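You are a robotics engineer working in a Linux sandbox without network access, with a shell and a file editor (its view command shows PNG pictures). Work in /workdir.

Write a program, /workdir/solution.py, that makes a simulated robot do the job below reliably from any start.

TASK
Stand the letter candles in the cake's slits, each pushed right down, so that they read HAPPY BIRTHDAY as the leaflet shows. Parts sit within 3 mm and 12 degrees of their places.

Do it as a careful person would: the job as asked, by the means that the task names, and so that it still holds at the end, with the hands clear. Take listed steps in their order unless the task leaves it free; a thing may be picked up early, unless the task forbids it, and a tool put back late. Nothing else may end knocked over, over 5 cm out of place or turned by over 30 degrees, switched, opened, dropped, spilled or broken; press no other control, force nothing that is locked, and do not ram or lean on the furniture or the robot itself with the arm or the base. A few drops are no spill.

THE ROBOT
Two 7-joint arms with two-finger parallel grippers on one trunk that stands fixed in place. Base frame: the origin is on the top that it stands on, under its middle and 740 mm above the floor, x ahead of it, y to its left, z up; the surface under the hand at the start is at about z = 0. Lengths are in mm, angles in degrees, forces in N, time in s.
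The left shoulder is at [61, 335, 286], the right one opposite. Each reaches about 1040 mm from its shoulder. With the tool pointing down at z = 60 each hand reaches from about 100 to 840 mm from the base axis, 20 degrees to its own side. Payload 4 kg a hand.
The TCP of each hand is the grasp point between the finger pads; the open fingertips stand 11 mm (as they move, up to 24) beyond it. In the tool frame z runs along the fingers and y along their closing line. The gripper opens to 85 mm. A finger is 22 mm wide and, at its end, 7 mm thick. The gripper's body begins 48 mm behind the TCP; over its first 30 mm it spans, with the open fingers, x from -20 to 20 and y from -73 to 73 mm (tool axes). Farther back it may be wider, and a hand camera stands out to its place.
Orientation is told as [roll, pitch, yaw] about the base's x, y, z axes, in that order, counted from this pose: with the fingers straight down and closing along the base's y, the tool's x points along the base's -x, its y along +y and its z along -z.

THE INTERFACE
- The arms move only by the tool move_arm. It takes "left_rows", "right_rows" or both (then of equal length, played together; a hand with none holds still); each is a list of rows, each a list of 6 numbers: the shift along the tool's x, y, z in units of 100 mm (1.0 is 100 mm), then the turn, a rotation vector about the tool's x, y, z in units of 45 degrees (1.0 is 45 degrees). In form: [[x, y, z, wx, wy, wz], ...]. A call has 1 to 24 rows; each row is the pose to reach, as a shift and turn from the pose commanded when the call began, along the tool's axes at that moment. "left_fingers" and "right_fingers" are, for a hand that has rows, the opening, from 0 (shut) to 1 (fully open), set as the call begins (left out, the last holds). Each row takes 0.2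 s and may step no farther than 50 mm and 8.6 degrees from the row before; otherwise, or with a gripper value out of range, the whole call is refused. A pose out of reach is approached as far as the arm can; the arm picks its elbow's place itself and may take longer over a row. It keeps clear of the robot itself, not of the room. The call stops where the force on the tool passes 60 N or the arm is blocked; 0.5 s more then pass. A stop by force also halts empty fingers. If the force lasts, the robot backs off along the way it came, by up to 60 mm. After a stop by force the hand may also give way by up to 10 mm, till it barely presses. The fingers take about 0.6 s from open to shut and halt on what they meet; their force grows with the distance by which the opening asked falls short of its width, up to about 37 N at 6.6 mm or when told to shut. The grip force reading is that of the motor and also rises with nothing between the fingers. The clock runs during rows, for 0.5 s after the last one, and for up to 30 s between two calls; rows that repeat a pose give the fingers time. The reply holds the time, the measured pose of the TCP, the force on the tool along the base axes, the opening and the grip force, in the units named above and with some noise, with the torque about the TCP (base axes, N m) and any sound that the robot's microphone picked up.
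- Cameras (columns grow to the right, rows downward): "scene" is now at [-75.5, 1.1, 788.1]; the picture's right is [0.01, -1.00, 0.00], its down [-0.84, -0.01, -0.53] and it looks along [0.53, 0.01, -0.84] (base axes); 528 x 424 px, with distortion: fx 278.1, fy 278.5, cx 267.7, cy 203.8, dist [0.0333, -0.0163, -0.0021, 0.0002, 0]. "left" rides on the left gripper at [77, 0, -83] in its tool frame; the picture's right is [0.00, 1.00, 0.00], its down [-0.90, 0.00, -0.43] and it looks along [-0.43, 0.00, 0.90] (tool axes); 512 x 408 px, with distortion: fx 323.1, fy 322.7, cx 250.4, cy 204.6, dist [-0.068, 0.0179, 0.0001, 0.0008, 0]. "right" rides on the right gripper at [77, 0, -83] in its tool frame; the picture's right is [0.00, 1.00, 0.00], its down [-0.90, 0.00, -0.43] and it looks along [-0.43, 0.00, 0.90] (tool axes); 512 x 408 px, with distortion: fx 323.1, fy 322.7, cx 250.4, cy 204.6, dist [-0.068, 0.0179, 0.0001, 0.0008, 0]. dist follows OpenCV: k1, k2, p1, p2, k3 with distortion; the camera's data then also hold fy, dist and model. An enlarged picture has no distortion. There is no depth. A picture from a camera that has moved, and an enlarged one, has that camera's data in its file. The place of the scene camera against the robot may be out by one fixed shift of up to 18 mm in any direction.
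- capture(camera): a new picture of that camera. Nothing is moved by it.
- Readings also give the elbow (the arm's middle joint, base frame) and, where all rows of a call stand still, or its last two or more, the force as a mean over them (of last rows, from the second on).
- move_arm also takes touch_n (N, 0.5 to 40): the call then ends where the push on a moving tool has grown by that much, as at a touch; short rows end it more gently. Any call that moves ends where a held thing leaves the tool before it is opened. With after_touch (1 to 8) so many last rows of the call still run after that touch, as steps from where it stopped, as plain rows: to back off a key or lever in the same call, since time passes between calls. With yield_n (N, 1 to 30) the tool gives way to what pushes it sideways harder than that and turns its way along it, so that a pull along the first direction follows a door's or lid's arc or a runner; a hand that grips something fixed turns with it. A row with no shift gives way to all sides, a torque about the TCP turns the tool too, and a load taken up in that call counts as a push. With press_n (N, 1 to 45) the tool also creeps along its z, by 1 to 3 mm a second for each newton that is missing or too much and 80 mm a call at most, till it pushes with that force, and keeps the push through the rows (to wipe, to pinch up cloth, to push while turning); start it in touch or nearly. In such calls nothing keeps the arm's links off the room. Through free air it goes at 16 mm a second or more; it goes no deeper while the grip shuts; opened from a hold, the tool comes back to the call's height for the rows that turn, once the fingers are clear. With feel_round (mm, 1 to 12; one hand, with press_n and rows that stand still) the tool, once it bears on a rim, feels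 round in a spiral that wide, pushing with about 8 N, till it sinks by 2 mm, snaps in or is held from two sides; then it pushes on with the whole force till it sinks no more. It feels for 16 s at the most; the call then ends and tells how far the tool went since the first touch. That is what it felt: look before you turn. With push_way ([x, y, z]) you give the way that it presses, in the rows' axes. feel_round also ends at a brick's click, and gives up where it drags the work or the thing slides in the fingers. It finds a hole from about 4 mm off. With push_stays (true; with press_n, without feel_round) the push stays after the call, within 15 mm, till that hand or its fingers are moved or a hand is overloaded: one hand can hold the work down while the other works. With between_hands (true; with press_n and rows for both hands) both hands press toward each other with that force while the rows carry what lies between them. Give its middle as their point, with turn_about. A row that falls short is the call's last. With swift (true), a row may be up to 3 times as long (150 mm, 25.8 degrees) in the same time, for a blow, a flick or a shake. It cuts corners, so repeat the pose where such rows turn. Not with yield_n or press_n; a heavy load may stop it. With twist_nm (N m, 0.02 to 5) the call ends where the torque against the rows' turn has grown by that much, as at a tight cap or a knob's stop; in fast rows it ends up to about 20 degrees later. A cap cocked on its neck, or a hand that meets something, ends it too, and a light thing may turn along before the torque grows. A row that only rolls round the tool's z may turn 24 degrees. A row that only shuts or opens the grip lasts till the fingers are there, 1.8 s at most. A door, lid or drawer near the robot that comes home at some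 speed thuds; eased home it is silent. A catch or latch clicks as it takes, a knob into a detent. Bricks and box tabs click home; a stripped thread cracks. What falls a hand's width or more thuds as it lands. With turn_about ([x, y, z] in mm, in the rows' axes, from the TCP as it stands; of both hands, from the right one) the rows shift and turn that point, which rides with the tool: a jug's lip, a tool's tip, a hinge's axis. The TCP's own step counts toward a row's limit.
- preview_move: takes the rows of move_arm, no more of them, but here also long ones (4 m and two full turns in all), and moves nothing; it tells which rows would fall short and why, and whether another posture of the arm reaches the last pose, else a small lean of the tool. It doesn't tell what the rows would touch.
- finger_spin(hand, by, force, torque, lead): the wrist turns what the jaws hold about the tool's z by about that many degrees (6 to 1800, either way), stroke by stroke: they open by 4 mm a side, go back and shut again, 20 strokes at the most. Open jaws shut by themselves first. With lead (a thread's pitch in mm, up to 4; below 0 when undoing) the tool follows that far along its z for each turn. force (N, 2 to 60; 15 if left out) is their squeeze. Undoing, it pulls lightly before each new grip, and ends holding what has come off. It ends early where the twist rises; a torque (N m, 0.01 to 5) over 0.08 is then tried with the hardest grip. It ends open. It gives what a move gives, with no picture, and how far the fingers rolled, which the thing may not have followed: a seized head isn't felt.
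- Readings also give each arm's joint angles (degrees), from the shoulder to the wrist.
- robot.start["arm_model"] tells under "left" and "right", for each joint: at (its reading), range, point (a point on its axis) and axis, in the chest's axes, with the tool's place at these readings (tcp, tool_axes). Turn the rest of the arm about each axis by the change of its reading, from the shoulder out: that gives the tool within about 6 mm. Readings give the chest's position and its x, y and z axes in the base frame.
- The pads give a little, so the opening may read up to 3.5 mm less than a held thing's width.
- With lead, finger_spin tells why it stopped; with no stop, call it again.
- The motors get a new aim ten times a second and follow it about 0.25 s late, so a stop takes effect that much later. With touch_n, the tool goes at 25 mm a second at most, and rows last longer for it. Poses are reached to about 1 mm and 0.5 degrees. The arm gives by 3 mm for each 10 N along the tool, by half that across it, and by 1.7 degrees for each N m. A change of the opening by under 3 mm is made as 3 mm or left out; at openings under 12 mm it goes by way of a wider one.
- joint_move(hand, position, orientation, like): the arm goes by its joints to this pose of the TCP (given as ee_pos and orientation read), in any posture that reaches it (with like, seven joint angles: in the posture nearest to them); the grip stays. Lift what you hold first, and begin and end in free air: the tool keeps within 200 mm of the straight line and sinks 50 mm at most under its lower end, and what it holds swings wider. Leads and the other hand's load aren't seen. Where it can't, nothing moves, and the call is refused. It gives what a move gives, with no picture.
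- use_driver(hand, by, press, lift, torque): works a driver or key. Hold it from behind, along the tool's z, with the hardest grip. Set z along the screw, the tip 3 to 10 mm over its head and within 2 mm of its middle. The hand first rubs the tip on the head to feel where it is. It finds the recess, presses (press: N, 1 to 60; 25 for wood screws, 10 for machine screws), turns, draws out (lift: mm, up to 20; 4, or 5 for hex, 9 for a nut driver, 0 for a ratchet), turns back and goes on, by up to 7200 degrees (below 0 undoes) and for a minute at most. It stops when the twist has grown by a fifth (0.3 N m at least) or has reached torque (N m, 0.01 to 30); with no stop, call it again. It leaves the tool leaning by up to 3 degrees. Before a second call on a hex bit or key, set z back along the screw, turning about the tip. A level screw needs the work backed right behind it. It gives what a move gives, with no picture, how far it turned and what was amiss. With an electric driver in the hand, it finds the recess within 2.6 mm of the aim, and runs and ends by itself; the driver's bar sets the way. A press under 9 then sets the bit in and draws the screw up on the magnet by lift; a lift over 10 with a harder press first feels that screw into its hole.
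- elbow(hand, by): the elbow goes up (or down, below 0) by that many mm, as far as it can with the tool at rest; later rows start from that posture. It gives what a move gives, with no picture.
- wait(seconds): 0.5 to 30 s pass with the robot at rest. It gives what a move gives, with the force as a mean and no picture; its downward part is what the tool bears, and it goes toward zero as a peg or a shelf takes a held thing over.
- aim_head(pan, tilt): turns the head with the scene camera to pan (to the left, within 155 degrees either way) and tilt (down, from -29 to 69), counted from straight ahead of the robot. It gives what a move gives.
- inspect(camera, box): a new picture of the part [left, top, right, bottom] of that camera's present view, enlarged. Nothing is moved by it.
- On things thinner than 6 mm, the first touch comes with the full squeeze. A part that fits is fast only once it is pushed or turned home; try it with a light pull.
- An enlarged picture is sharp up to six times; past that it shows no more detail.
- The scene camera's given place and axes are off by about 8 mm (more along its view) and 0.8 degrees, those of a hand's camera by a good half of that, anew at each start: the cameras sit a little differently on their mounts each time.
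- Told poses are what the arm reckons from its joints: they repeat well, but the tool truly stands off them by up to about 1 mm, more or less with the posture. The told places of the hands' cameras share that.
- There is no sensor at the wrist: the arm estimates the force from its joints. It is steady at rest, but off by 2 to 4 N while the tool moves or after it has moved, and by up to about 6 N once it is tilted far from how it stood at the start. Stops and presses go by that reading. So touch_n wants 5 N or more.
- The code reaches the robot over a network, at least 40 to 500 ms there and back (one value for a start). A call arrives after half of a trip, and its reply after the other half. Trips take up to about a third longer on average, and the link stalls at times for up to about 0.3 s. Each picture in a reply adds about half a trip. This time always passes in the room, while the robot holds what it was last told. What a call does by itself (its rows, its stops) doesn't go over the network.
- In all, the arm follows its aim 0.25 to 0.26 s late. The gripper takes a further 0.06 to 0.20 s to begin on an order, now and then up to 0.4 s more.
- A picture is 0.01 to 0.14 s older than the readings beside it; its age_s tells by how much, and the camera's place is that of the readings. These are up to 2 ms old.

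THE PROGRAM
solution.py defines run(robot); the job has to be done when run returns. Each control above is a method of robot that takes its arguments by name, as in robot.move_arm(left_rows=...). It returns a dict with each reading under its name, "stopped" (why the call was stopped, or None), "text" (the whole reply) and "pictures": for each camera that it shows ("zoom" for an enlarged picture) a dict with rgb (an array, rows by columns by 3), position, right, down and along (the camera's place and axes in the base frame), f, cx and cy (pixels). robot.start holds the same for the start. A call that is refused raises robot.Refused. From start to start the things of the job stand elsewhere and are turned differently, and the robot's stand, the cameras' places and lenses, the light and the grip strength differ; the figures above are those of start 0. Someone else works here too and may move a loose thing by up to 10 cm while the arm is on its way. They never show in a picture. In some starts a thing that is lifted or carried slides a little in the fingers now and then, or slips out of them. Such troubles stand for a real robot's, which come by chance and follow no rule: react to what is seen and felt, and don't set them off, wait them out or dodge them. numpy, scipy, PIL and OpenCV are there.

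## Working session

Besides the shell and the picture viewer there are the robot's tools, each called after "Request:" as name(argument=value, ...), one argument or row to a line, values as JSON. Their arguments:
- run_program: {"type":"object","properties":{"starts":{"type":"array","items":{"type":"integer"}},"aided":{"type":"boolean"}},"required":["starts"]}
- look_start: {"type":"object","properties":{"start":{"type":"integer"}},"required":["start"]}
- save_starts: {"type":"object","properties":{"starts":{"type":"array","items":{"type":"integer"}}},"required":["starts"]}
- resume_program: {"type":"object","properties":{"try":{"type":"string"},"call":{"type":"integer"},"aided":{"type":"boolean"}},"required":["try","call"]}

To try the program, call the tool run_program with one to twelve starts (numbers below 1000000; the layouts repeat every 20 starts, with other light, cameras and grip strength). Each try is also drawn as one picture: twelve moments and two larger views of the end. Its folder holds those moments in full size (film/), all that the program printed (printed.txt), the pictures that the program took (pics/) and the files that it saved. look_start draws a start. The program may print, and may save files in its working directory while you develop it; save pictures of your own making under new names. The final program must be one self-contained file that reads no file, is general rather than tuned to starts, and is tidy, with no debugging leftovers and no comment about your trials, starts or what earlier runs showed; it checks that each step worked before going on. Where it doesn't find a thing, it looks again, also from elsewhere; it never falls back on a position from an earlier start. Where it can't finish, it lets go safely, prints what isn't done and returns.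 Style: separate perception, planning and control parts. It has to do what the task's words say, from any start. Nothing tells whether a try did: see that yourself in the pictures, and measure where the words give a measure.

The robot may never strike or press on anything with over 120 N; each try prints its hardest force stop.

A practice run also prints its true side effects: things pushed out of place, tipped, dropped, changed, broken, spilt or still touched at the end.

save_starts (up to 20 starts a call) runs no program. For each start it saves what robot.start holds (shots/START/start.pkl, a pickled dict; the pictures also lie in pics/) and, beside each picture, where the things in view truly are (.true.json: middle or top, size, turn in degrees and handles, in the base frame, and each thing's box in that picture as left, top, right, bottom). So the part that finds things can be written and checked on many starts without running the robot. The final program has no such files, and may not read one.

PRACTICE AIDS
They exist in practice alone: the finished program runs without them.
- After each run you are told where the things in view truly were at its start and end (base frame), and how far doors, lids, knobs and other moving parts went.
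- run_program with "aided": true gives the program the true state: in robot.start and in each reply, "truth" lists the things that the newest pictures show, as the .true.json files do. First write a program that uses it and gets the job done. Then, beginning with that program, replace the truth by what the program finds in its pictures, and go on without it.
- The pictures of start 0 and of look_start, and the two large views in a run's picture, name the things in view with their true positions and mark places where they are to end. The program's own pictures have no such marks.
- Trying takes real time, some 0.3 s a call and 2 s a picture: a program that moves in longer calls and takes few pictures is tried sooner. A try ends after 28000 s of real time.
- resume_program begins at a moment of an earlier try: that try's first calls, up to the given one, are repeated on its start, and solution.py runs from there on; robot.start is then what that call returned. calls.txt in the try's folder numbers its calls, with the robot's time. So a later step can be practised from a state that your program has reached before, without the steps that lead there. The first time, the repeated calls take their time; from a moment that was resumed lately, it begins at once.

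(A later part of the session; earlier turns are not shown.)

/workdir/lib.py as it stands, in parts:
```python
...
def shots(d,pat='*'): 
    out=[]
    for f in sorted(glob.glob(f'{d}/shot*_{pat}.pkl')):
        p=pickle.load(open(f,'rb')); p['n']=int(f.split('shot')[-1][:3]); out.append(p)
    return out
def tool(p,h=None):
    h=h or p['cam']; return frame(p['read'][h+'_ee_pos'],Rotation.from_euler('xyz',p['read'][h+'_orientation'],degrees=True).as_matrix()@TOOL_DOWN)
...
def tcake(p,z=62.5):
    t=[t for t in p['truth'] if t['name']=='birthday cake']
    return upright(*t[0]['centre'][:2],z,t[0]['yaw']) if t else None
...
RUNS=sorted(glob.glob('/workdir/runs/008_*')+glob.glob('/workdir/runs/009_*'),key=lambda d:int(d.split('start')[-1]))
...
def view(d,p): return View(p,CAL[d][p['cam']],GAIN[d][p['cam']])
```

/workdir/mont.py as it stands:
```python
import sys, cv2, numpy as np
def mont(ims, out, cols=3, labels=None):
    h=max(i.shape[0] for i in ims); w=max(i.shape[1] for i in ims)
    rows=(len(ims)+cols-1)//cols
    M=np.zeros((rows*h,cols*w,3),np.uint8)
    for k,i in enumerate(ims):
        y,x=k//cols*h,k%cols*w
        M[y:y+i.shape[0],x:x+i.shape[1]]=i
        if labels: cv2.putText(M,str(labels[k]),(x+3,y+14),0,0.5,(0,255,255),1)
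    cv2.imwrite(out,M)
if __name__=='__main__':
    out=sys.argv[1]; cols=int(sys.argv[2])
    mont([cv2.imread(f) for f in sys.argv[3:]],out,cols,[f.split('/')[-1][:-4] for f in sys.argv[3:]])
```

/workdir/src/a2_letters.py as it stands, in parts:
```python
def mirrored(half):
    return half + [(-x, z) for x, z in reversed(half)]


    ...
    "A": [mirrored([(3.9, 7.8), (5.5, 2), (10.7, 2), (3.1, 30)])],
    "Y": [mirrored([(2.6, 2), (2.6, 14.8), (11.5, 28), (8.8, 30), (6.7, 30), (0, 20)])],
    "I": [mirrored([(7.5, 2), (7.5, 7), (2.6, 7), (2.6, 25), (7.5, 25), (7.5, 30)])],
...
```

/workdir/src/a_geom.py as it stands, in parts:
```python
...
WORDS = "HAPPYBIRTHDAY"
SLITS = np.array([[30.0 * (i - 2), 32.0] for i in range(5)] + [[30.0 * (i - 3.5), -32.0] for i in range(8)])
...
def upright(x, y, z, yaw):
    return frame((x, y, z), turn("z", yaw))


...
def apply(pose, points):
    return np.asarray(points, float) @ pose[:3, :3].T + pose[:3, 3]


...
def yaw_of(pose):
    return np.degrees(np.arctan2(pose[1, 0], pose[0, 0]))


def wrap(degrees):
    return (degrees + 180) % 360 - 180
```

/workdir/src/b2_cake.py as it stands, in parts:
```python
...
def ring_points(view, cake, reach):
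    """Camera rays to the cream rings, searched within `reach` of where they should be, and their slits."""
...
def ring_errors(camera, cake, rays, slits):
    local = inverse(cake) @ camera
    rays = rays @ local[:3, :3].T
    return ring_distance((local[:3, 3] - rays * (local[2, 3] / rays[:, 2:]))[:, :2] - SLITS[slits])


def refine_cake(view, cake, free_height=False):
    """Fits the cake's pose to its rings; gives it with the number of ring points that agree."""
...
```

```bash
cd /workdir && cat src/b2_cake.py src/b3_candle.py
```

```text
# ---------------------------------------------------------------- perception: the cake

def ring_distance(flat):
    """Distance from a piped ring's centre line, for points told from the middle of its slit."""
    radius = np.linalg.norm(flat / RING, axis=-1) + 1e-9
    return (radius - 1) * radius / (np.linalg.norm(flat / RING ** 2, axis=-1) + 1e-9)


@functools.cache
def cake_template(step):
    """The cake's top from above: a cream border and a cream ring round each slit."""
    flat = plane_grid(np.eye(4), *CAKE_SIZE, step)[..., :2]
    border = np.any(np.abs(flat) > CAKE_SIZE / 2 - 10, -1)
    blur = 0.7 + 0.5 * step
    rings = np.exp(-(np.abs(ring_distance(flat[..., None, :] - SLITS)).min(-1) / blur) ** 2) * 1.2 / blur
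    return np.float32(border + rings)


def match_cake(view, guesses, span, step):
    """Slides each guess by up to `span`; gives the best likeness and its cake pose."""
    green = cv2.GaussianBlur(view.rgb[..., 1], (0, 0), 0.7)
    kernel = np.ones((2 * round(8 / step) + 1,) * 2, np.uint8)
    results = []
    for guess in guesses:
        top = view.sample(green, plane_grid(guess, *(CAKE_SIZE + 2 * span), step))
        cream = cv2.morphologyEx(top, cv2.MORPH_TOPHAT, kernel) + np.float32(1e-3) * top
        likeness = cv2.matchTemplate(cream, cake_template(step), cv2.TM_CCOEFF_NORMED)
        _, best, _, place = cv2.minMaxLoc(likeness)
        shift = (np.array(place) - (np.array(likeness.shape[::-1]) - 1) / 2) * step
        results.append((best, guess @ frame((*shift, 0))))
    return max(results, key=lambda result: result[0])


def ring_points(view, cake, reach):
    """Camera rays to the cream rings, searched within `reach` of where they should be, and their slits."""
    angles = np.linspace(0, 2 * np.pi, RING_SAMPLES, endpoint=False)
    unit = np.c_[np.cos(angles), np.sin(angles)]
    normal = unit / RING / np.linalg.norm(unit / RING, axis=1)[:, None]
    step, flank = 0.25, 7
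    offsets = np.arange(-reach - step * flank, reach + step * flank + 1e-6, step)
    flat = SLITS[:, None, None] + (unit * RING)[None, :, None] + normal[None, :, None] * offsets[:, None]
    points = apply(cake, np.pad(flat.reshape(-1, len(offsets), 2), ((0, 0), (0, 0), (0, 1))))
    colour = cv2.GaussianBlur(view.sample(view.rgb, points), (5, 1), 1.0)
    green = colour[..., 1]
    ridge = green[:, flank:-flank] - np.maximum(green[:, :-2 * flank], green[:, 2 * flank:])
    rows, peak, height = np.arange(len(green)), ridge.argmax(1) + flank, ridge.max(1)
    r, g, b = colour[rows, peak].T + 1
    good = (height > np.maximum(0.2 * g, 10)) & (r > 0.9 * g) & (r < 1.6 * g) & (b > 0.4 * g) & (b < g)
    good &= view.sees(points[:, 0]) & view.sees(points[:, -1])
    near = peak[:, None] + np.arange(-flank, flank + 1)
    weight = np.clip(green[rows[:, None], near] - (g - 1 - 0.6 * height)[:, None], 0, None) + 1e-6
    found = np.einsum("ij,ijk->ik", weight / weight.sum(1)[:, None], points[rows[:, None], near])
    return apply(inverse(view.pose), found[good]), rows[good] // RING_SAMPLES


def ring_errors(camera, cake, rays, slits):
    local = inverse(cake) @ camera
    rays = rays @ local[:3, :3].T
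    return ring_distance((local[:3, 3] - rays * (local[2, 3] / rays[:, 2:]))[:, :2] - SLITS[slits])


def refine_cake(view, cake, free_height=False):
    """Fits the cake's pose to its rings; gives it with the number of ring points that agree."""
    for reach in (3.0, 2.0, 1.0):
        rays, slits = ring_points(view, cake, reach)
        if len(rays) < 12:
            return cake, 0

        def errors(p):
            prior = [p[2] * (0.05 if free_height else 100), p[3] * 0.5]
            return np.r_[ring_errors(view.pose, cake @ upright(*p), rays, slits), prior]
        fit = least_squares(errors, np.zeros(4), loss="cauchy", f_scale=0.3 * reach)
        cake = cake @ upright(*fit.x)
    return cake, int(np.sum(np.abs(fit.fun[:-2]) < 0.4))


def find_cake(view, guess, span, turns, doubt):
    """The cake as seen by a camera whose height is off by up to `doubt`; also the count of ring points."""
    def variants(pose, angles, heights):
        pixel = view.project(pose[:3, 3])
        return [upright(*view.locate(pixel, pose[2, 3] + height), yaw_of(pose) + angle)
                for angle in angles for height in heights]
    _, cake = match_cake(view, variants(guess, turns, np.linspace(-doubt, doubt, 7)), span, 2.0)
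    ways = (0, 180) if np.ptp(turns) > 90 else (0,)
    angles = [way + angle for way in ways for angle in range(-2, 3)]
    _, cake = match_cake(view, variants(cake, angles, np.linspace(-doubt, doubt, 3) / 6), 4, 1.0)
    return refine_cake(view, cake, free_height=True)


def calibrate(views, seen, cake, spread, cake_known):
    """The mount that makes all views agree on one cake; gives it, that cake and the worst view's misfit."""
    rings = [ring_points(view, pose, 1.5) for view, pose in zip(views, seen)]
    priors = np.r_[np.full(3, 0.5 / spread), np.full(3, 0.5 / 0.7), np.full(3, 100.0 * cake_known)]

    def misfits(p):
        moved = cake @ upright(p[6], p[7], 0, p[8])
        return [ring_errors(view.told @ twist(p), moved, *ring) for view, ring in zip(views, rings)]

    def offsets(p):
        moved = cake @ upright(p[6], p[7], 0, p[8])
        corners = np.c_[SLITS[[0, 4, 5, 12]], np.zeros(4)]
        return np.r_[np.ravel([apply(view.told @ twist(p) @ inverse(view.pose) @ pose, corners) - apply(moved, corners)
                               for view, pose in zip(views, seen)]), p * priors]
    start = least_squares(offsets, np.zeros(9)).x
    p = least_squares(lambda p: np.r_[np.concatenate(misfits(p)), p * priors], start, loss="soft_l1", f_scale=0.3).x
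    return twist(p), cake @ upright(p[6], p[7], 0, p[8]), max(np.median(np.abs(misfit)) for misfit in misfits(p))


def colour_gain(views, cakes):
    """Channel gains that bring the cream border to its true colour."""
    flat = plane_grid(np.eye(4), *(CAKE_SIZE - 4), 1.0)
    border = flat[np.any(np.abs(flat[..., :2]) > CAKE_SIZE / 2 - 8, -1)][None]
    colours = np.concatenate([view.sample(view.rgb, apply(cake, border))[view.sees(apply(cake, border))]
                              for view, cake in zip(views, cakes)])
    return CREAM / np.median(colours[colours[:, 1] > np.median(colours[:, 1]) * 0.95], 0)


# ---------------------------------------------------------------- perception: the candles

@functools.cache
def prism(letter):
    """Corners of a letter's two faces, and the corner numbers of its faces and of its sides."""
    loops = OUTLINES[letter]
    flat = np.concatenate(loops)
    corners = np.concatenate([np.insert(flat, 1, y, axis=1) for y in (-THICKNESS / 2, THICKNESS / 2)])
    face = np.split(np.arange(len(flat)), np.cumsum([len(loop) for loop in loops])[:-1])
    edges = np.concatenate([np.c_[loop, np.roll(loop, 1)] for loop in face])
    return corners, [face, [loop + len(flat) for loop in face]], np.c_[edges, edges[:, ::-1] + len(flat)]


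def silhouette(pixels, letter, shape):
    _, faces, sides = prism(letter)
    pixels = np.round(16 * np.clip(pixels, -4000, 4000)).astype(np.int32)
    mask = np.zeros(shape, np.uint8)
    for face in faces:
        cv2.fillPoly(mask, [pixels[loop] for loop in face], 1, shift=4)
    for side in pixels[sides]:
        cv2.fillConvexPoly(mask, side, 1, shift=4)
    return mask


def membership(rgb, colour):
    """How surely each pixel has that colour, from 0 to 1."""
    hue, leeway, palest, fullest, darkest = colour
    h, s, v = cv2.split(cv2.cvtColor(np.float32(rgb), cv2.COLOR_RGB2HSV))
    margins = [(leeway - np.abs(wrap(h - hue))) / 5, (s - palest) / 0.1, (fullest - s) / 0.1, (v - darkest) / 16]
    return np.clip(0.5 + np.min(margins, 0), 0, 1)


def wax(rgb, letter):
    """How surely each pixel is that letter's wax. Grey is a weak sign of white wax: the table has it too."""
    sure = membership(rgb, COLOURS[letter])
    if letter == "D":
        sure *= np.clip(0.62 + (rgb.max(-1) - 135) / 50, 0.62, 1) * np.clip(1 - 12 * (rgb[..., 2] / (rgb[..., 0] + 1) - 1), 0.6, 1)
    return sure


class Patch:
    """The surroundings of one candle in a view, at three pixels to the millimetre."""

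    def __init__(self, view, letter, pose, radius):
        self.view, self.letter = view, letter
        middle = apply(pose, (0, 0, 16))
        self.scale = 3 / view.scale(middle)
        size = 6 * radius
        self.corner = view.project(middle) - size / 2 / self.scale
        warp = np.c_[np.eye(2), -self.corner] * self.scale
        smooth = cv2.GaussianBlur(view.rgb, (0, 0), max(0.5, 0.6 / self.scale))
        self.wax = wax(cv2.warpAffine(smooth, warp, (size, size)), letter)
        self.evidence = np.float32(2 * self.wax - 1)

    def mask(self, pose):
        pixels = self.view.project(apply(pose, prism(self.letter)[0]))
        return silhouette((pixels - self.corner) * self.scale, self.letter, self.wax.shape)

    def score(self, pose):
        mask = self.mask(pose)
        return cv2.mean(self.evidence, mask)[0] * cv2.countNonZero(mask)

    def overlap(self, pose):
        """Shared area over joint area, of the outline and of the wax close to it."""
        mask = self.mask(pose)
        near = cv2.dilate(mask, np.ones((19, 19), np.uint8)) * np.clip(self.evidence * 3, 0, 1) ** 4
        return float(np.sum(mask * (self.wax > 0.5)) / max(np.sum(np.maximum(mask, near)), 1))


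def climb(score, pose, moves, steps=(2, 1, 0.5, 0.25)):
    """Pattern search from a pose along the given twists (in its own axes) and their pairs."""
    moves = np.array(moves, float)
    pairs = [a + sign * b for a, b in itertools.combinations(moves, 2) for sign in (1, -1)]
    best = score(pose)
    for step in steps:
        tries = [twist(sign * step * move) for move in [*moves, *pairs] for sign in (1, -1)]
        for _ in range(12):
            before = best
            for change in tries:
                value = score(pose @ change)
                if value > best:
                    best, pose = value, pose @ change
            if best == before:
                break
    return best, pose


ON_A_TOP = [(1, 0, 0, 0, 0, 0), (0, 1, 0, 0, 0, 0), (0, 0, 0, 0, 0, 4)]


def fit_standing(view, letter, guess, span):
    """A standing candle's pose within `span` of a guess, and how well its outline fits."""
    patch = Patch(view, letter, guess, 24 + span)
    shifts = np.arange(-span, span + 1, 3)
    start = max((guess @ frame((x, y, 0)) for x in shifts for y in shifts), key=patch.score)
    pose = climb(patch.score, start, ON_A_TOP)[1]
    return pose, patch.overlap(pose)


def wax_spots(view, letter, height):
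    """Places, at that height, of the candle-sized spots of a letter's colour."""
    sure = wax(cv2.GaussianBlur(view.rgb, (0, 0), 0.8), letter)
    spots = cv2.morphologyEx(np.uint8(sure > 0.7), cv2.MORPH_CLOSE, np.ones((3, 3), np.uint8))
    _, _, stats, middles = cv2.connectedComponentsWithStats(spots)
    for (_, _, width, tall, area), pixel in zip(stats[1:], middles[1:]):
        place = view.locate(pixel, height)
        size = 1 / view.scale(place)
        if 40 < area * size ** 2 < 1000 and max(width, tall) * size < 55:
            yield place


def within(pose, size, points):
    """Whether points lie over the rectangle of that size round a pose."""
    return np.all(np.abs(apply(inverse(pose), points)[..., :2]) < np.asarray(size) / 2, -1)


def find_blocks(view, cake):
    """Poses of the wooden blocks: wood-coloured rectangles of the right size with other colours round them."""
    step, area = 4.0, upright(330, 0, BLOCK_TOP, 0)
    wood = membership(cv2.GaussianBlur(view.rgb, (0, 0), 0.7), WOOD)
    template = np.float32(within(np.eye(4), BLOCK_SIZE + 6, plane_grid(np.eye(4), *(BLOCK_SIZE + 70), step)))
    peaks = []
    for yaw in range(0, 180, 4):
        grid = plane_grid(area @ upright(0, 0, 0, yaw), 1500, 1500, step)
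        top = view.sample(wood, grid) * ~within(cake, BOARD_SIZE, grid) + 0.01 * view.sample(view.rgb[..., 1] / 255, grid)
        likeness = cv2.matchTemplate(np.float32(top), template, cv2.TM_CCOEFF_NORMED)
        rows, columns = np.nonzero((likeness > 0.5) & (likeness == cv2.dilate(likeness, np.ones((31, 31)))))
        peaks += [(likeness[i, j], upright(*grid[i + len(template) // 2, j + template.shape[1] // 2], yaw))
                  for i, j in zip(rows, columns)]
    blocks = []
    for _, pose in sorted(peaks, key=lambda peak: -peak[0]):
        if 80 < pose[0, 3] < 560 and all(gap(pose, block)[0] > 130 for block in blocks):
            blocks.append(pose)
    return blocks[:3]


@dataclass(eq=False)
class Candle:
    letter: str
    pose: np.ndarray
    quality: float


def find_standing(view, block):
    """The candles that stand in a block, each with the way it faces."""
    found = []
    for letter in COLOURS:
        for place in wax_spots(view, letter, BLOCK_TOP + 20):
            if within(block, BLOCK_SIZE - 10, place):
                guesses = [upright(*place[:2], BLOCK_TOP, yaw_of(block) + way) for way in (0, 180)]
                patch = Patch(view, letter, guesses[0], 32)
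                fits = [climb(patch.score, guess, ON_A_TOP[:2]) for guess in guesses]
                pose = max(fits, key=lambda fit: fit[0])[1]
                found.append(Candle(letter, pose, patch.overlap(pose)))
    candles = []
    for candle in sorted(found, key=lambda candle: -candle.quality):
        if candle.quality > 0.5 and all(gap(candle.pose, other.pose)[0] > 25 for other in candles):
            candles.append(candle)
    return candles
```

```bash
cd /workdir && cat src/b4_edges.py src/c_plan.py src/d_ctl.py
```

```text
@functools.cache
def wire(letter):
    """Points along all edges of a letter, with the edges' directions."""
    corners, _, sides = prism(letter)
    points, directions = [], []
    for a, b in corners[np.r_[sides[:, :2], sides[:, 2:], sides[:, ::3]]]:
        count = max(1, round(np.linalg.norm(b - a) / 1.3))
        points += [a + (b - a) * (k + 1) / (count + 1) for k in range(count)]
        directions += [(b - a) / np.linalg.norm(b - a)] * count
    return np.array(points), np.array(directions)


@functools.cache
def solid(letter):
    """Where the letter's face has wax: ten cells to the millimetre, from x = -20 and z = -5."""
    cells = np.zeros((400, 400), np.uint8)
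    cv2.fillPoly(cells, [np.int32(np.round(10 * (np.array(loop) + (20, 5)))) for loop in OUTLINES[letter]], 1)
    return cv2.erode(cells, np.ones((3, 3), np.uint8)) > 0


def in_wax(letter, points):
    cells = np.int32(np.clip(10 * (points[..., ::2] + (20, 5)), 0, 399))
    return solid(letter)[cells[..., 1], cells[..., 0]] & (np.abs(points[..., 1]) < THICKNESS / 2 - 0.1)


class Edges:
    """Scores poses close to a given one by the contrast along the letter's visible edges."""

    def __init__(self, view, letter, pose):
        points, directions = wire(letter)
        rays = apply(inverse(pose), view.pose[:3, 3]) - points
        way = points[:, None] + (rays / np.linalg.norm(rays, axis=1)[:, None])[:, None] * np.arange(0.5, 36, 0.5)[:, None]
        keep = ~np.any(in_wax(letter, way), 1)
        self.view, self.points = view, points[keep]
        along = view.project(apply(pose, self.points + directions[keep])) - view.project(apply(pose, self.points))
        self.weights = np.linalg.norm(along, axis=1) + 1e-6
        self.normals = along[:, ::-1] * (1, -1) / self.weights[:, None]
        self.weights /= self.weights.sum()
        scale = view.scale(pose[:3, 3])
        shade = cv2.GaussianBlur(np.log(view.rgb + 20), (0, 0), max(0.7, 0.3 * scale))
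        self.slopes = [cv2.Sobel(shade, cv2.CV_32F, *order, scale=scale / 8) for order in ((1, 0), (0, 1))]

    def score(self, pose):
        points = apply(pose, self.points)[None]
        x, y = (self.view.sample(slope, points)[0] for slope in self.slopes)
        contrast = np.linalg.norm(x * self.normals[:, :1] + y * self.normals[:, 1:], axis=1)
        return float(self.weights @ (contrast / (contrast + 0.4)))


def sharpen(view, letter, pose):
    """Moves a standing candle's pose onto the edges in the picture."""
    edges = Edges(view, letter, pose)
    starts = [pose @ frame((x, 0, 0)) for x in (0, -1.5, 1.5, -3, 3)]
    return max((climb(edges.score, start, ON_A_TOP, (0.5, 0.25, 0.12)) for start in starts), key=lambda fit: fit[0])[1]


def rim(view, letter, pose):
    """Points along the side of a letter that a camera sees edge-on, a little past both ends."""
    eye = apply(inverse(pose), view.pose[:3, 3]) * (1, 0, 1)
    corners = prism(letter)[0] * (1, 0, 1) - eye
    angles, ranges = np.arctan2(corners[:, 0], -corners[:, 2]), np.linalg.norm(corners, axis=1)
    fan = np.linspace(angles.min() - 0.01, angles.max() + 0.01, 240)
    rays, depths = np.c_[np.sin(fan), 0 * fan, -np.cos(fan)], np.arange(ranges.min(), ranges.max(), 0.2)
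    hits = in_wax(letter, eye + rays[:, None] * depths[:, None])
    met = hits.any(1)
    return eye + rays * np.interp(fan, fan[met], depths[hits.argmax(1)][met])[:, None]


def cross_edges(view, pose):
    scale = view.scale(pose[:3, 3])
    shade = cv2.GaussianBlur(np.log(view.rgb + 20), (0, 0), sigmaX=1.2 * scale, sigmaY=0.25 * scale)
    contrast = np.linalg.norm(cv2.Sobel(shade, cv2.CV_32F, 0, 1, scale=scale / 8), axis=2)
    return contrast / (contrast + 0.5)


def measure_slide(letter, before, after):
    """How far a held candle slid along its face between two (view, expected pose) pairs, and how sure that is."""
    points = rim(before[0], letter, before[1])
    steps = np.arange(-9, 9.1, 0.3)
    slides = np.array([(x, 0, z) for x in steps for z in steps])
    profiles = [view.sample(cross_edges(view, pose), apply(pose, points + shifts[:, None]))
                for (view, pose), shifts in ((before, np.zeros((1, 3))), (after, slides))]
    first, others = (p - p.mean(1, keepdims=True) for p in profiles)
    likeness = others @ first[0] / (np.linalg.norm(others, axis=1) * np.linalg.norm(first) + 1e-6)
    best = np.argmax(likeness - 0.003 * np.sum(slides ** 2, 1))
    return slides[best], float(likeness[best])


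def fit_in_slit(view, letter, seat):
    """How high a candle stands above its seat, and how well its outline fits there."""
    patch = Patch(view, letter, raised(seat, 6), 34)
    height = max(np.arange(-2, 19, 1.0), key=lambda h: patch.score(raised(seat, h)))
    edges = Edges(view, letter, raised(seat, height))
    height = max(np.arange(-3, 3.1, 0.25) + height, key=lambda h: edges.score(raised(seat, h)))
    return height, patch.overlap(raised(seat, height))


UPPER_ARM, FOREARM, WRIST_TO_TCP = 420.8, 314.4, 309.5
TRAVEL_Z = 180.0


def shoulder(hand):
    return np.array([60.0, 330.0 * SIDE[hand], 286.0])


def joint_signs(hand):
    s = SIDE[hand]
    return np.array([-s, 1, s, 1, s, 1, s])


def wrist(tool):
    return tool[:3, 3] - WRIST_TO_TCP * tool[:3, 2]


def zyz_angles(rotation, nearest_zero):
    a = np.degrees(np.arctan2(rotation[1, 2], rotation[0, 2]))
    b = np.degrees(np.arccos(np.clip(rotation[2, 2], -1, 1)))
    c = np.degrees(np.arctan2(rotation[2, 1], -rotation[2, 0]))
    return min([a, b, c], [wrap(a + 180), -b, wrap(c + 180)], key=lambda angles: abs(angles[nearest_zero]))


def joint_angles(hand, tool, swivel=0):
    line = wrist(tool) - shoulder(hand)
    reach = np.clip(np.linalg.norm(line), 150, UPPER_ARM + FOREARM - 0.01)
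    bend = np.degrees(np.arccos((reach ** 2 - UPPER_ARM ** 2 - FOREARM ** 2) / (2 * UPPER_ARM * FOREARM)))
    lift = np.degrees(np.arccos((reach ** 2 + UPPER_ARM ** 2 - FOREARM ** 2) / (2 * UPPER_ARM * reach)))
    upper = (turn("z", np.degrees(np.arctan2(line[1], line[0])))
             @ turn("y", np.degrees(np.arctan2(np.hypot(*line[:2]), line[2])))
             @ turn("z", -swivel * SIDE[hand]) @ turn("y", -lift))
    rest = (upper @ turn("y", bend)).T @ tool[:3, :3] @ turn("z", 180)
    return np.array([*zyz_angles(upper, 2), bend, *zyz_angles(rest, 0)]) * joint_signs(hand)


def tool_pose(hand, joints):
    pose = frame(shoulder(hand))
    lengths = (0, 0, UPPER_ARM, 0, FOREARM, 0, WRIST_TO_TCP)
    for axis, angle, length in zip("zyzyzyz", joints * joint_signs(hand), lengths):
        pose = pose @ frame(rotation=turn(axis, angle)) @ frame((0, 0, length))
    return pose @ frame(rotation=turn("z", 180))


def strain(hand, poses, swivel):
    total, joints = 0.0, [joint_angles(hand, pose, swivel) for pose in poses]
    for pose, q in zip(poses, joints):
        clearance = min(np.linalg.norm(p - shoulder(OTHER[hand])) for p in (wrist(pose), apply(pose, (0, 0, -200))))
        spare = np.array([(145 - q[3]) / 12, (q[3] - 15) / 30, (117 - abs(q[5])) / 20, (175 - abs(q[6])) / 30,
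                          (clearance - 130) / 100])
        total += 10 * np.sum(np.clip(1 - spare, 0, None) ** 2) + 100 * np.sum(spare < 0.2)
    return total + 100 * (np.ptp([q[4] + q[6] for q in joints]) > 150) + (swivel / 20) ** 2


def best_swivel(hand, pose):
    poses = [pose, raised(pose, max(0.0, TRAVEL_Z - pose[2, 3]))]
    plain = strain(hand, poses, 0)
    if plain < 1:
        return plain, 0
    return min((strain(hand, poses, swivel), swivel) for swivel in (0, 20, -20, 40))


def face_grip(side, lean):
    rotation = np.diag([side, -side, -1.0]) @ turn("y", -lean)
    pad_end = np.array([0, 0, 8.0 + 8 * abs(np.sin(np.radians(lean)))])
    centre = pad_end - 11 * rotation[:, 2]
    centre[0] = 0
    return frame(centre - 13 * rotation[:, 2], rotation)


def choose_grip(pairs, active):
    options = []
    for (k, (candle, seat)), hand, side, lean in itertools.product(enumerate(pairs), SIDE, (1, -1), range(-35, 16, 5)):
        grip = face_grip(side, lean)
        cost = sum(best_swivel(hand, pose @ grip)[0] for pose in (candle, seat))
        cost += (lean / 15) ** 2 + 0.5 * (side < 0) + 3 * (hand != active)
        cost += np.linalg.norm(wrist(candle @ grip) - shoulder(hand)) / 150
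        options.append((cost, k, hand, side, lean))
    return min(options)


def route(hand, start, goal, front, depth=0):
    ends = [tool_pose(hand, q) for q in (start, goal)]
    poses = [tool_pose(hand, start + t * (goal - start)) for t in np.linspace(0.1, 0.9, 9)]
    points = np.array([pose[:3, 3] for pose in poses])
    low = min(TRAVEL_Z, *(pose[2, 3] for pose in ends))
    far = max(front, *(pose[0, 3] for pose in ends))
    chord = np.linspace(ends[0][:3, 3], ends[1][:3, 3], 11)[1:-1]
    sound = points[:, 2].min() > low - 12 and points[:, 0].max() < far + 12
    if depth == 2 or (sound and np.linalg.norm(points - chord, axis=1).max() < 170):
        return [goal]
    middle = (start + goal) / 2
    via = tool_pose(hand, middle)
    via[0, 3] = min(via[0, 3], far - 20)
    via[2, 3] = max(via[2, 3], low + 10)
    while joint_angles(hand, via)[3] > 138:
        via = raised(via, 10)
    q = joint_angles(hand, via)
    q[6] = np.clip(middle[6] + wrap(q[6] - middle[6]), -170, 170)
    return route(hand, start, q, front, depth + 1) + route(hand, q, goal, front, depth + 1)


def park_pose(hand):
    return frame((225, 625 * SIDE[hand], 230), turn("z", 180 * SIDE[hand]) @ TOOL_DOWN)


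class Arm:
    def __init__(self, body, hand):
        self.body, self.hand = body, hand
        self.aim = self.pose

    def reading(self, name):
        return self.body.state[f"{self.hand}_{name}"]

    @property
    def pose(self):
        rotation = Rotation.from_euler("xyz", self.reading("orientation"), degrees=True).as_matrix()
        return frame(self.reading("ee_pos"), rotation @ TOOL_DOWN)

    def follow(self, waypoints, opening=None, step=48.0, **options):
        poses, last = [], self.aim
        for waypoint in waypoints:
            move = untwist(inverse(last) @ waypoint)
            count = int(max(np.linalg.norm(move[:3]) / step, np.linalg.norm(move[3:]) / 8.4)) + 1
            poses += [last @ twist(move * k / count) for k in range(1, count + 1)]
            last = waypoint
        if opening is not None:
            options[f"{self.hand}_fingers"] = opening / 85
        for first in range(0, len(poses), 24):
            part = poses[first:first + 24]
            rows = [(untwist(inverse(self.aim) @ pose) / [100, 100, 100, 45, 45, 45]).tolist() for pose in part]
            stopped = self.body.call("move_arm", **{f"{self.hand}_rows": rows}, **options)["stopped"]
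            shift, angle = gap(self.pose, part[-1])
            if stopped or shift > 3 or angle > 2:
                self.aim = self.pose
                return False
            self.aim = part[-1] @ twist(0.3 * untwist(inverse(part[-1]) @ self.pose))
        return True

    def swing(self, pose, joints):
        angles = Rotation.from_matrix(pose[:3, :3] @ TOOL_DOWN).as_euler("xyz", degrees=True)
        try:
            reply = self.body.call("joint_move", hand=self.hand, position=pose[:3, 3].tolist(),
                                   orientation=angles.tolist(), like=joints.tolist())
        except self.body.robot.Refused as e:
            print("refused", e, pose[:3, 3], joints)
            return False
        arrived = not reply["stopped"] and gap(self.pose, pose)[0] < 3
        self.aim = pose if arrived else self.pose
        return arrived

    def travel(self, goal):
        if self.aim[2, 3] < TRAVEL_Z - 3:
            self.follow([raised(self.aim, TRAVEL_Z - self.aim[2, 3])])
        above = raised(goal, max(0.0, TRAVEL_Z - goal[2, 3]))
        last = joint_angles(self.hand, above, best_swivel(self.hand, goal)[1])
        stops = route(self.hand, np.array(self.reading("joint angles")), last, 370)
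        return all(self.swing(tool_pose(self.hand, q), q) for q in stops)


class Body:
    def __init__(self, robot):
        self.robot, self.state = robot, robot.start
        self.arms = {hand: Arm(self, hand) for hand in SIDE}

    def call(self, name, **arguments):
        reply = getattr(self.robot, name)(**arguments)
        if "left_ee_pos" in reply:
            self.state = reply
        return reply
```

```bash
cd /workdir && cat src/dbg.py src/e_aid.py lib.py t15.py t8.py t13.py
```

```text
import pickle, time
COL = dict(red="H", orange="A", yellow="P", green="Y", blue="B", purple="I", pink="R", teal="T", white="D")
LOG = open("log.txt", "w")
def log(*a): print(*a, file=LOG, flush=True)
class Dbg(Body):
    n = 0; calls = 0; truth = None; held = None; last = None; known = {}
    def call(self, name, **a):
        r = super().call(name, **a); self.calls += 1
        if r.get("truth"):
            self.truth = r["truth"]
            for t in self.truth:
                if 'letter' in t['name'] or 'centre' not in t: continue
                old = self.known.get(t['name'])
                if old and np.linalg.norm(np.subtract(old['centre'], t['centre'])) > 4 and not t['name'].endswith('leaflet'):
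                    print("EVENT moved", self.calls, t['name'], old['centre'], old.get('yaw'), t['centre'], t.get('yaw'))
                self.known[t['name']] = t
        if "left_ee_pos" in r:
            h = a.get("hand") or ("left" if "left_rows" in a else "right")
            s = f"{self.calls} {name} {h} t={r['time']} {r[h+'_ee_pos']} {r[h+'_orientation']} J{np.round(r[h+'_joint angles']).astype(int).tolist()} F{r[h+'_contact_force']} g={r[h+'_finger_gap']},{r[h+'_finger_force']} {r['stopped'] or ''}"
            extra = [l for l in r['text'].split('\n') if not l.startswith(('left', 'right', 'chest', 'head', 'time'))]
            if self.held is not None and self.truth:
                T = self.arms[h].pose
                c = [t for t in self.truth if t['name'].startswith(self.held)]
                if c:
                    t = min(c, key=lambda t: np.linalg.norm(t['centre'] - T[:3, 3]))
                    now = np.round(apply(inverse(T), t['centre']), 1)
                    s += f" | inhand {now} yaw {t.get('yaw')} tilt {t.get('tilt')} c {t['centre']}"
                    if self.last is not None and T[2, 3] > 110 and 4 < r[h+'_finger_gap'] < 12 and np.linalg.norm(now - self.last) > 1.8: print("EVENT slide", self.calls, self.last, now, t.get('tilt'))
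                    self.last = now
            else: self.last = None
            log(s, *extra)
            if r['stopped'] or any(extra): print("EVENT", s[:8], r['stopped'], extra)
        return r
    def shot(self, cam, tag, box=None):
        rep = self.call("capture", camera=cam) if box is None else self.call("inspect", camera=cam, box=box)
        p = dict(list(rep['pictures'].values())[0]); p.update(tag=tag, cam=cam, box=box, truth=rep.get('truth'))
        p['read'] = {k: v for k, v in self.state.items() if k not in ('pictures', 'text', 'truth')}
        self.n += 1
        pickle.dump(p, open(f'shot{self.n:03d}_{tag}.pkl', 'wb'))
        log("  shot", self.n, tag)
        return p

STEPS = [(0, 1), (2, 3, 4), (5, 6, 7), (8, 9, 10), (11, 12)]
def run(robot):
    b = Dbg(robot)
    def cake():
        t = b.known['birthday cake']
        return upright(*t['centre'][:2], 63.6, t['yaw'])
    def candles(letter):
        return [(t['name'], upright(*t['centre'][:2], t['centre'][2] - 6, t['yaw'])) for t in b.all if 'letter' in t['name'] and COL[t['name'].split()[0]] == letter and t['centre'][2] == 34 and t['tilt'] < 8]
    def shot(*a):
        p = b.shot(*a)
        for t in p['truth'] or []:
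            if 'letter' in t['name']:
                b.all = [u for u in b.all if not (u['name'] == t['name'] and np.linalg.norm(np.subtract(u['centre'], t['centre'])) < 15)] + [t]
        return p
    b.all = []
    for h in SIDE:
        arm = b.arms[h]
        arm.follow([frame((min(arm.aim[0, 3], 370), arm.aim[1, 3], max(arm.aim[2, 3], 310)), arm.aim[:3, :3])], 26)
        arm.travel(park_pose(h))
    p = shot("scene", "scene")
    def box(c, w, h):
        X = np.array([[c[0] + i * w, c[1] + j * h, 40] for i in (-1, 1) for j in (-1, 1)]) - p['position']
        u = p['f'] * (X @ p['right']) / (X @ p['along']) + p['cx']; v = p['f'] * (X @ p['down']) / (X @ p['along']) + p['cy']
        return [int(u.min()), int(v.min()), int(u.max()), int(v.max())]
    def survey(tag):
        b.all = []; shot("scene", tag + "full")
        for y in (340, -40, -420): shot("scene", tag, box((330, y), 200, 210))
    survey("zoom")
    for n in list(b.known):
        if 'block' in n: shot("scene", "block", box(b.known[n]['centre'], 95, 115))
    shot("scene", "cake", box(cake()[:2, 3], 130, 130))
    for h in SIDE:
        for yaw, z, off in ((40, 230, (-20, 50)), (130, 190, (-20, -50)), (130, 170, (-20, 50)), (220, 200, (-20, 0))):
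            T = frame((*cake()[:2, 3], z), turn("z", yaw * SIDE[h]) @ TOOL_DOWN) @ frame((*off, 0))
            b.arms[h].travel(T); b.arms[h].follow([T]); shot(h, "cal")
        b.arms[h].travel(park_pose(h))
    active = None; n = 0
    for step in STEPS:
      todo = list(step); tries = 0
      while todo and tries < 7:
        tries += 1
        pairs = [(k, name, c) for k in todo for name, c in candles(WORDS[k])]
        if not pairs: print("no candle"); break
        cost, i, hand, side, lean = choose_grip([(c, cake() @ frame((*SLITS[k], 0))) for k, _, c in pairs], active)
        k, name, c = pairs[i]; letter = WORDS[k]
        log("== plan", k, letter, round(cost, 1), hand, side, lean, c[:3, 3], cake()[:3, 3], yaw_of(cake()))
        if active not in (None, hand): b.arms[active].travel(park_pose(active))
        active = hand; arm = b.arms[hand]; grip = face_grip(side, lean)
        if not arm.travel(c @ grip): print("NOT REACHED", letter, b.calls); todo.remove(k); continue
        shot(hand, "A" + letter)
        now = [upright(*t['centre'][:2], 28, t['yaw']) for t in b.truth if t['name'] == name and t['centre'][2] == 34]
        if not now or min(gap(u, c)[0] for u in now) > 4:
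            print("MOVED at A", letter); arm.travel(park_pose(hand)); survey("moved"); continue
        arm.follow([raised(c @ grip, 38)], 26)
        shot(hand, "B" + letter, [170, 130, 330, 258])
        now = [upright(*t['centre'][:2], 28, t['yaw']) for t in b.truth if t['name'] == name and t['centre'][2] == 34]
        if not now or min(gap(u, c)[0] for u in now) > 4:
            print("MOVED at B", letter); arm.travel(park_pose(hand)); survey("moved"); continue
        c = min(now, key=lambda u: gap(u, c)[0])
        todo.remove(k)
        b.all = [u for u in b.all if not (u['name'] == name and np.linalg.norm(u['centre'][:2] - c[:2, 3]) < 15)]
        arm.follow([c @ grip], touch_n=8)
        b.held = name
        arm.follow([arm.aim], 0)
        held = inverse(c) @ arm.pose; held[1, 3] = 0
        held = frame(held[:3, 3], grip[:3, :3])
        arm.follow([raised(arm.aim, 12), raised(arm.aim, 24), raised(arm.aim, TRAVEL_Z - arm.aim[2, 3])])
        seat = cake() @ frame((*SLITS[k], 0))
        if arm.reading("finger_gap") > 4: arm.travel(seat @ held)
        if arm.reading("finger_gap") > 4:
            shot(hand, "D" + letter)
            seat = cake() @ frame((*SLITS[k], 0))
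            arm.follow([raised(seat @ held, 35)])
        if arm.reading("finger_gap") < 4:
            print("LOST", letter, b.calls, arm.pose[:3, 3]); b.held = None; arm.follow([raised(arm.aim, 10)], 60); shot(hand, "lost")
            arm.travel(park_pose(hand)); survey("lost")
            for t in list(b.all):
                if t['name'] == name and (t.get('tilt', 90) > 8 or t['centre'][2] not in (34, 68, 69, 70)):
                    print("LIES", t); shot("scene", "lies", box(t['centre'], 80, 80))
                    for yaw in (90, 180):
                        T = frame((*t['centre'][:2], 230), turn("z", yaw * SIDE[hand]) @ TOOL_DOWN) @ frame((-20, 0, 0))
                        arm.travel(T); shot(hand, "lies", [170, 100, 330, 228])
            continue
        shot(hand, "C" + letter, [176, 200, 326, 320])
        shot(hand, "E" + letter)
        seat = cake() @ frame((*SLITS[k], 0))
        arm.follow([raised(seat @ held, 23), raised(seat @ held, -1)], step=5, touch_n=7)
        b.held = None
        arm.follow([arm.aim], 22)
        arm.follow([raised(arm.aim, 38)])
        shot(hand, "F" + letter, [170, 130, 330, 258])
    b.arms[active].travel(park_pose(active))
    shot("scene", "end", box(cake()[:2, 3], 130, 130))
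import glob,pickle,sys
src=''.join(open(f).read() for f in ['/workdir/src/a_geom.py','/workdir/src/a2_letters.py']+sorted(glob.glob('/workdir/src/b*.py'))+['/workdir/src/c_plan.py'])
exec(compile(src,'src','exec'))
from mont import mont
np.set_printoptions(precision=2,suppress=True,linewidth=170)
def shots(d,pat='*'): 
    out=[]
    for f in sorted(glob.glob(f'{d}/shot*_{pat}.pkl')):
        p=pickle.load(open(f,'rb')); p['n']=int(f.split('shot')[-1][:3]); out.append(p)
    return out
def tool(p,h=None):
    h=h or p['cam']; return frame(p['read'][h+'_ee_pos'],Rotation.from_euler('xyz',p['read'][h+'_orientation'],degrees=True).as_matrix()@TOOL_DOWN)
COL = dict(red='H', orange='A', yellow='P', green='Y', blue='B', purple='I', pink='R', teal='T', white='D')
def tcake(p,z=62.5):
    t=[t for t in p['truth'] if t['name']=='birthday cake']
    return upright(*t[0]['centre'][:2],z,t[0]['yaw']) if t else None
def bgr(a): return np.clip(a,0,255).astype(np.uint8)[:,:,::-1].copy()
RUNS=sorted(glob.glob('/workdir/runs/008_*')+glob.glob('/workdir/runs/009_*'),key=lambda d:int(d.split('start')[-1]))
CAL=pickle.load(open('/workdir/my/CAL.pkl','rb'))
def tcandles(p): return [(COL[t['name'].split()[0]],upright(*t['centre'][:2],t['centre'][2]-6.2,t['yaw'])) for t in p['truth'] if 'letter' in t['name'] and t.get('tilt',90)<5]
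import os
GAIN=pickle.load(open('/workdir/my/GAIN.pkl','rb')) if os.path.exists('/workdir/my/GAIN.pkl') else {}
def view(d,p): return View(p,CAL[d][p['cam']],GAIN[d][p['cam']])
from lib import *
for d in RUNS:
    for tag in ('end','cake'):
        p=shots(d,tag)[0]; v=view(d,p); c,n=refine_cake(v,tcake(p))
        R=np.array([fit_in_slit(v,WORDS[k],c@frame((*SLITS[k],1.1))) for k in range(13)])
        if tag=='end':
            R2=np.array([fit_in_slit(v,WORDS[k],c@frame((*SLITS[k],1.1-8))) for k in range(13)])
            print(d[-7:],'h',' '.join(f'{x:.1f}' for x in R[:,0]),'| q',' '.join(f'{x:.2f}'[1:] for x in R[:,1]),'| +8:',R2[:,0].min().round(1),R2[:,0].max().round(1),end=' ')
        else: print('| empty q',R[:,1].max().round(2),WORDS[R[:,1].argmax()])
from lib import *
import time
ims=[];lab=[]
for d in RUNS:
    t0=time.time(); P=shots(d,'zoom'); T=[]
    for p in P+shots(d,'A?')+shots(d,'B?'):
        for L,c in tcandles(p):
            if c[2,3]<40 and all(gap(c,u[1])[0]>10 for u in T): T.append((L,c))
    p=shots(d,'zoomfull')[0]; B=find_blocks(view(d,p),tcake(p)); F=[]
    for b in B:
        V=[view(d,p) for p in shots(d,'block')+P]; g=plane_grid(b,170,120,10)
        v=max(V,key=lambda v:v.sees(g).mean()); f=find_standing(v,b); F+=f
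        if d[-2:] in ('t2','34','31'):
            for c in f:
                pa=Patch(v,c.letter,c.pose,26); im=cv2.cvtColor(np.uint8(pa.wax*255),cv2.COLOR_GRAY2BGR)
                cv2.drawContours(im,cv2.findContours(pa.mask(c.pose),cv2.RETR_LIST,cv2.CHAIN_APPROX_NONE)[0],-1,(0,0,255)); ims.append(im[20:-20,20:-20]); lab.append(f"{c.letter} {c.quality:.2f}")
    good=[];bad=[];seen=set()
    for c in F:
        m=[(i,u) for i,(L,u) in enumerate(T) if L==c.letter and gap(u,c.pose)[0]<12]
        if m:
            seen.add(m[0][0]); e=inverse(m[0][1])@c.pose; y=wrap(yaw_of(e))
            if c.letter in 'HAYIT': y=wrap(2*y)/2
            good.append((c.letter,c.quality,np.linalg.norm(e[:2,3]),abs(y)))
        else: bad.append(f"{c.letter}{c.quality:.2f}@{c.pose[0,3]:.0f},{c.pose[1,3]:.0f}")
    print(d[-7:],[(int(b[0,3]),int(b[1,3])) for b in B],'missed',[T[i][0] for i in range(len(T)) if i not in seen],'minq %s %.2f'%min(good,key=lambda g:g[1])[:2],'maxerr %.1f'%max(g[2] for g in good),'yaw',round(max(g[3] for g in good)),'false',bad,round(time.time()-t0,1))
mont(ims,'my/a.png',13,lab)
from lib import *
from collections import defaultdict
for tag in 'ABF':
    R=defaultdict(list)
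    for d in RUNS:
        for p in shots(d,tag+'?'):
            v=view(d,p); L=p['tag'][1]; T=tool(p)
            cs=[c for l,c in tcandles(p) if l==L]
            if not cs: continue
            c=min(cs,key=lambda c:np.linalg.norm(c[:2,3]-T[:2,3])); c[2,3]=BLOCK_TOP if tag!='F' else 63.6
            if not v.sees(apply(c,prism(L)[0]),8).all(): continue
            if tag=='F':
                ck,n=refine_cake(v,tcake(p) if tcake(p) is not None else tcake(shots(d,'end')[0])); 
                k=np.linalg.norm(SLITS-apply(inverse(ck),c[:3,3])[:2],axis=1).argmin()
                if n<15: continue
                c=ck@frame((*SLITS[k],1.1))
            g=c@upright(*np.random.uniform(-3,3,2),0,np.random.uniform(-3,3))
            f,q=fit_standing(v,L,g,6); f2=sharpen(v,L,f); e=inverse(c)@f2; s=np.sign(apply(inverse(c),v.pose[:3,3])[0])
            R[L].append((s*(inverse(c)@f)[0,3],s*e[0,3],s*e[1,3],wrap(yaw_of(e)),q))
    for L in R: a=np.array(R[L]); print(tag,L,len(a),'mean',a.mean(0)[:4],'sd',a.std(0)[:4],'maxabs',np.abs(a[:,:4]).max(0),'minq',a[:,4].min().round(2))
```

```bash
cd /workdir && python - <<'E'
import re
s=open('src/a2_letters.py').read()
s=s.replace('[mirrored([(2.6, 2), (2.6, 14.8), (11.5, 28), (8.8, 30), (6.7, 30), (0, 20)])]','[mirrored([(2.6, 2), (2.6, 14.8), (11.5, 28), (8.8, 30), (6.7, 30), (0.1, 20)])]')
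open('src/a2_letters.py','w').write(s)
E
python t15.py; grep -h -B1 -A0 "touch\|stopp" runs/00[89]*/log.txt | grep -c . ; grep -h "touch" runs/00[89]*/log.txt | cut -c1-330 | head -20
```

```text
_start2 h -0.2 0.2 0.0 0.5 0.0 1.0 0.2 0.8 0.8 0.2 0.5 0.0 0.2 | q .85 .92 .90 .90 .92 .97 .92 .92 .94 .87 .98 .93 .91 | +8: 7.8 9.0 | empty q 0.01 D
_start3 h 0.8 0.8 1.0 0.0 0.5 0.2 -0.2 0.5 0.0 0.2 0.8 -0.2 0.5 | q .92 .93 .96 .95 .94 .94 .93 .96 .92 .89 .94 .94 .94 | +8: 7.8 9.0 | empty q 0.03 D
_start4 h -0.2 0.5 0.0 0.0 0.2 0.5 0.2 0.2 0.0 0.0 0.5 -0.2 0.0 | q .87 .93 .94 .94 .94 .98 .95 .92 .94 .89 .97 .93 .94 | +8: 7.8 8.5 | empty q 0.01 D
_start5 h -0.8 -0.2 0.0 0.0 0.0 0.5 0.5 -0.2 0.0 -0.2 0.2 0.8 0.5 | q .92 .93 .93 .92 .93 .95 .93 .92 .93 .86 .92 .94 .92 | +8: 7.2 8.8 | empty q 0.0 D
_start6 h 0.0 -0.2 0.5 0.2 0.2 0.0 0.5 0.2 0.8 0.5 0.2 -0.2 1.0 | q .88 .89 .93 .92 .93 .97 .93 .93 .94 .90 .96 .93 .93 | +8: 7.8 9.0 | empty q 0.04 D
_start7 h 0.0 0.2 0.8 0.2 0.8 0.0 0.2 0.0 0.5 -0.5 0.5 1.0 0.2 | q .88 .93 .94 .94 .95 .97 .95 .94 .95 .91 .97 .91 .93 | +8: 7.5 9.0 | empty q 0.02 D
start28 h 0.2 1.0 0.5 0.5 0.0 0.5 1.2 0.8 0.2 -0.2 0.5 0.2 0.5 | q .88 .95 .96 .95 .93 .96 .96 .94 .93 .92 .83 .92 .96 | +8: 7.8 9.2 | empty q 0.06 D
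start29 h -0.2 -0.2 0.5 0.0 0.5 0.2 0.2 0.0 0.5 0.5 0.5 0.0 0.0 | q .87 .92 .93 .94 .92 .97 .95 .95 .95 .91 .92 .93 .91 | +8: 7.8 8.5 | empty q 0.03 D
start30 h 0.0 0.2 0.2 0.0 0.0 1.0 0.5 -0.5 -0.2 0.8 0.5 0.8 0.5 | q .89 .95 .94 .95 .93 .97 .94 .95 .94 .93 .88 .90 .92 | +8: 7.5 9.0 | empty q 0.07 D
start31 h 0.0 0.2 0.2 0.2 0.5 0.8 0.8 0.5 -0.2 -0.2 1.0 0.2 0.5 | q .82 .92 .91 .92 .93 .97 .91 .92 .94 .90 .93 .94 .91 | +8: 7.8 9.0 | empty q 0.02 D
start32 h 0.5 0.5 0.8 0.8 0.8 0.0 1.0 0.8 0.8 0.0 0.2 0.2 1.0 | q .87 .92 .93 .91 .93 .91 .94 .93 .93 .91 .98 .93 .94 | +8: 8.0 9.0 | empty q 0.03 D
start33 h -0.5 0.2 0.2 0.5 0.8 0.0 0.5 0.0 0.0 0.0 0.2 1.0 0.5 | q .86 .92 .92 .91 .92 .96 .94 .93 .95 .91 .96 .93 .91 | +8: 7.5 9.0 | empty q 0.02 D
start34 h 0.8 1.0 1.0 1.2 0.5 1.2 -0.5 0.8 0.2 -0.2 0.2 0.0 -0.8 | q .90 .89 .84 .84 .93 .94 .91 .94 .93 .85 .81 .92 .52 | +8: 7.2 9.2 | empty q 0.0 D
start36 h 0.0 0.5 0.5 0.2 0.8 0.2 0.2 0.2 0.5 0.2 0.8 0.8 0.2 | q .87 .90 .93 .93 .93 .96 .94 .93 .94 .87 .97 .93 .91 | +8: 8.0 8.8 | empty q 0.0 D
32
```

```bash
cd /workdir && cat > t16.py <<'E'
from lib import *
# target ring counts in D and E views, basin of refine_cake
def ring_count(v,c):
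    rays,slits=ring_points(v,c,1.0)
    return np.bincount(slits[np.abs(ring_errors(v.pose,c,rays,slits))<0.4],minlength=13)
rng=np.random.default_rng(0)
for tag in 'DE':
    R=[];W=[];B=[]
    for d in RUNS:
        c0=tcake(shots(d,'end')[0])
        for p in shots(d,tag+'?'):
            v=view(d,p); T=tool(p); L=p['tag'][1]
            ks=[k for k in range(13) if WORDS[k]==L]
            k=min(ks,key=lambda k:np.linalg.norm(apply(c0,(*SLITS[k],0))[:2]-apply(T,(0,0,13))[:2]))
            c,n=refine_cake(v,c0); cnt=ring_count(v,c); s=apply(c,(*SLITS[k],0))
            R.append((n,cnt[k],np.linalg.norm(s-apply(c0,(*SLITS[k],0))),abs(wrap(yaw_of(c)-yaw_of(c0)))))
            a=rng.uniform(0,7); g=c0@upright(4.5*np.cos(a),4.5*np.sin(a),0,0); c2,n2=refine_cake(v,g); B.append(np.linalg.norm(apply(c2,(*SLITS[k],0))-s))
            for _ in range(2):
                a=rng.uniform(0,7); r=rng.uniform(10,100); g=c0@upright(r*np.cos(a),r*np.sin(a),0,rng.uniform(-10,10)); c2,n2=refine_cake(v,g); W.append((n2,ring_count(v,c2)[k] if n2 else 0))
    R=np.array(R);W=np.array(W);B=np.array(B)
    print(tag,len(R),'n',np.percentile(R[:,0],[0,2,10,50]),'target',np.percentile(R[:,1],[0,2,10,50]),'err',np.percentile(R[:,2],[50,90,100]),'yaw',np.percentile(R[:,3],[50,90,100]))
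    print('  wrong n',np.percentile(W[:,0],[50,90,98,100]),'target',np.percentile(W[:,1],[50,90,98,100]),'basin4.5 ok',np.mean(B<0.7))
E
python t16.py
```

```text
D 182 n [ 18.   34.   92.  149.5] target [ 0.  0. 14. 24.] err [0.79 1.53 2.64] yaw [0.12 0.29 0.64]
  wrong n [  0.    25.4  114.44 214.  ] target [ 0.    2.   23.74 24.  ] basin4.5 ok 0.9835164835164835
E 182 n [  0.    20.24  59.4  132.5 ] target [ 0.   0.   7.1 19. ] err [0.72 1.44 2.87] yaw [0.13 0.31 1.05]
  wrong n [  0.    23.   131.26 230.  ] target [ 0.  2. 10. 24.] basin4.5 ok 0.978021978021978
```

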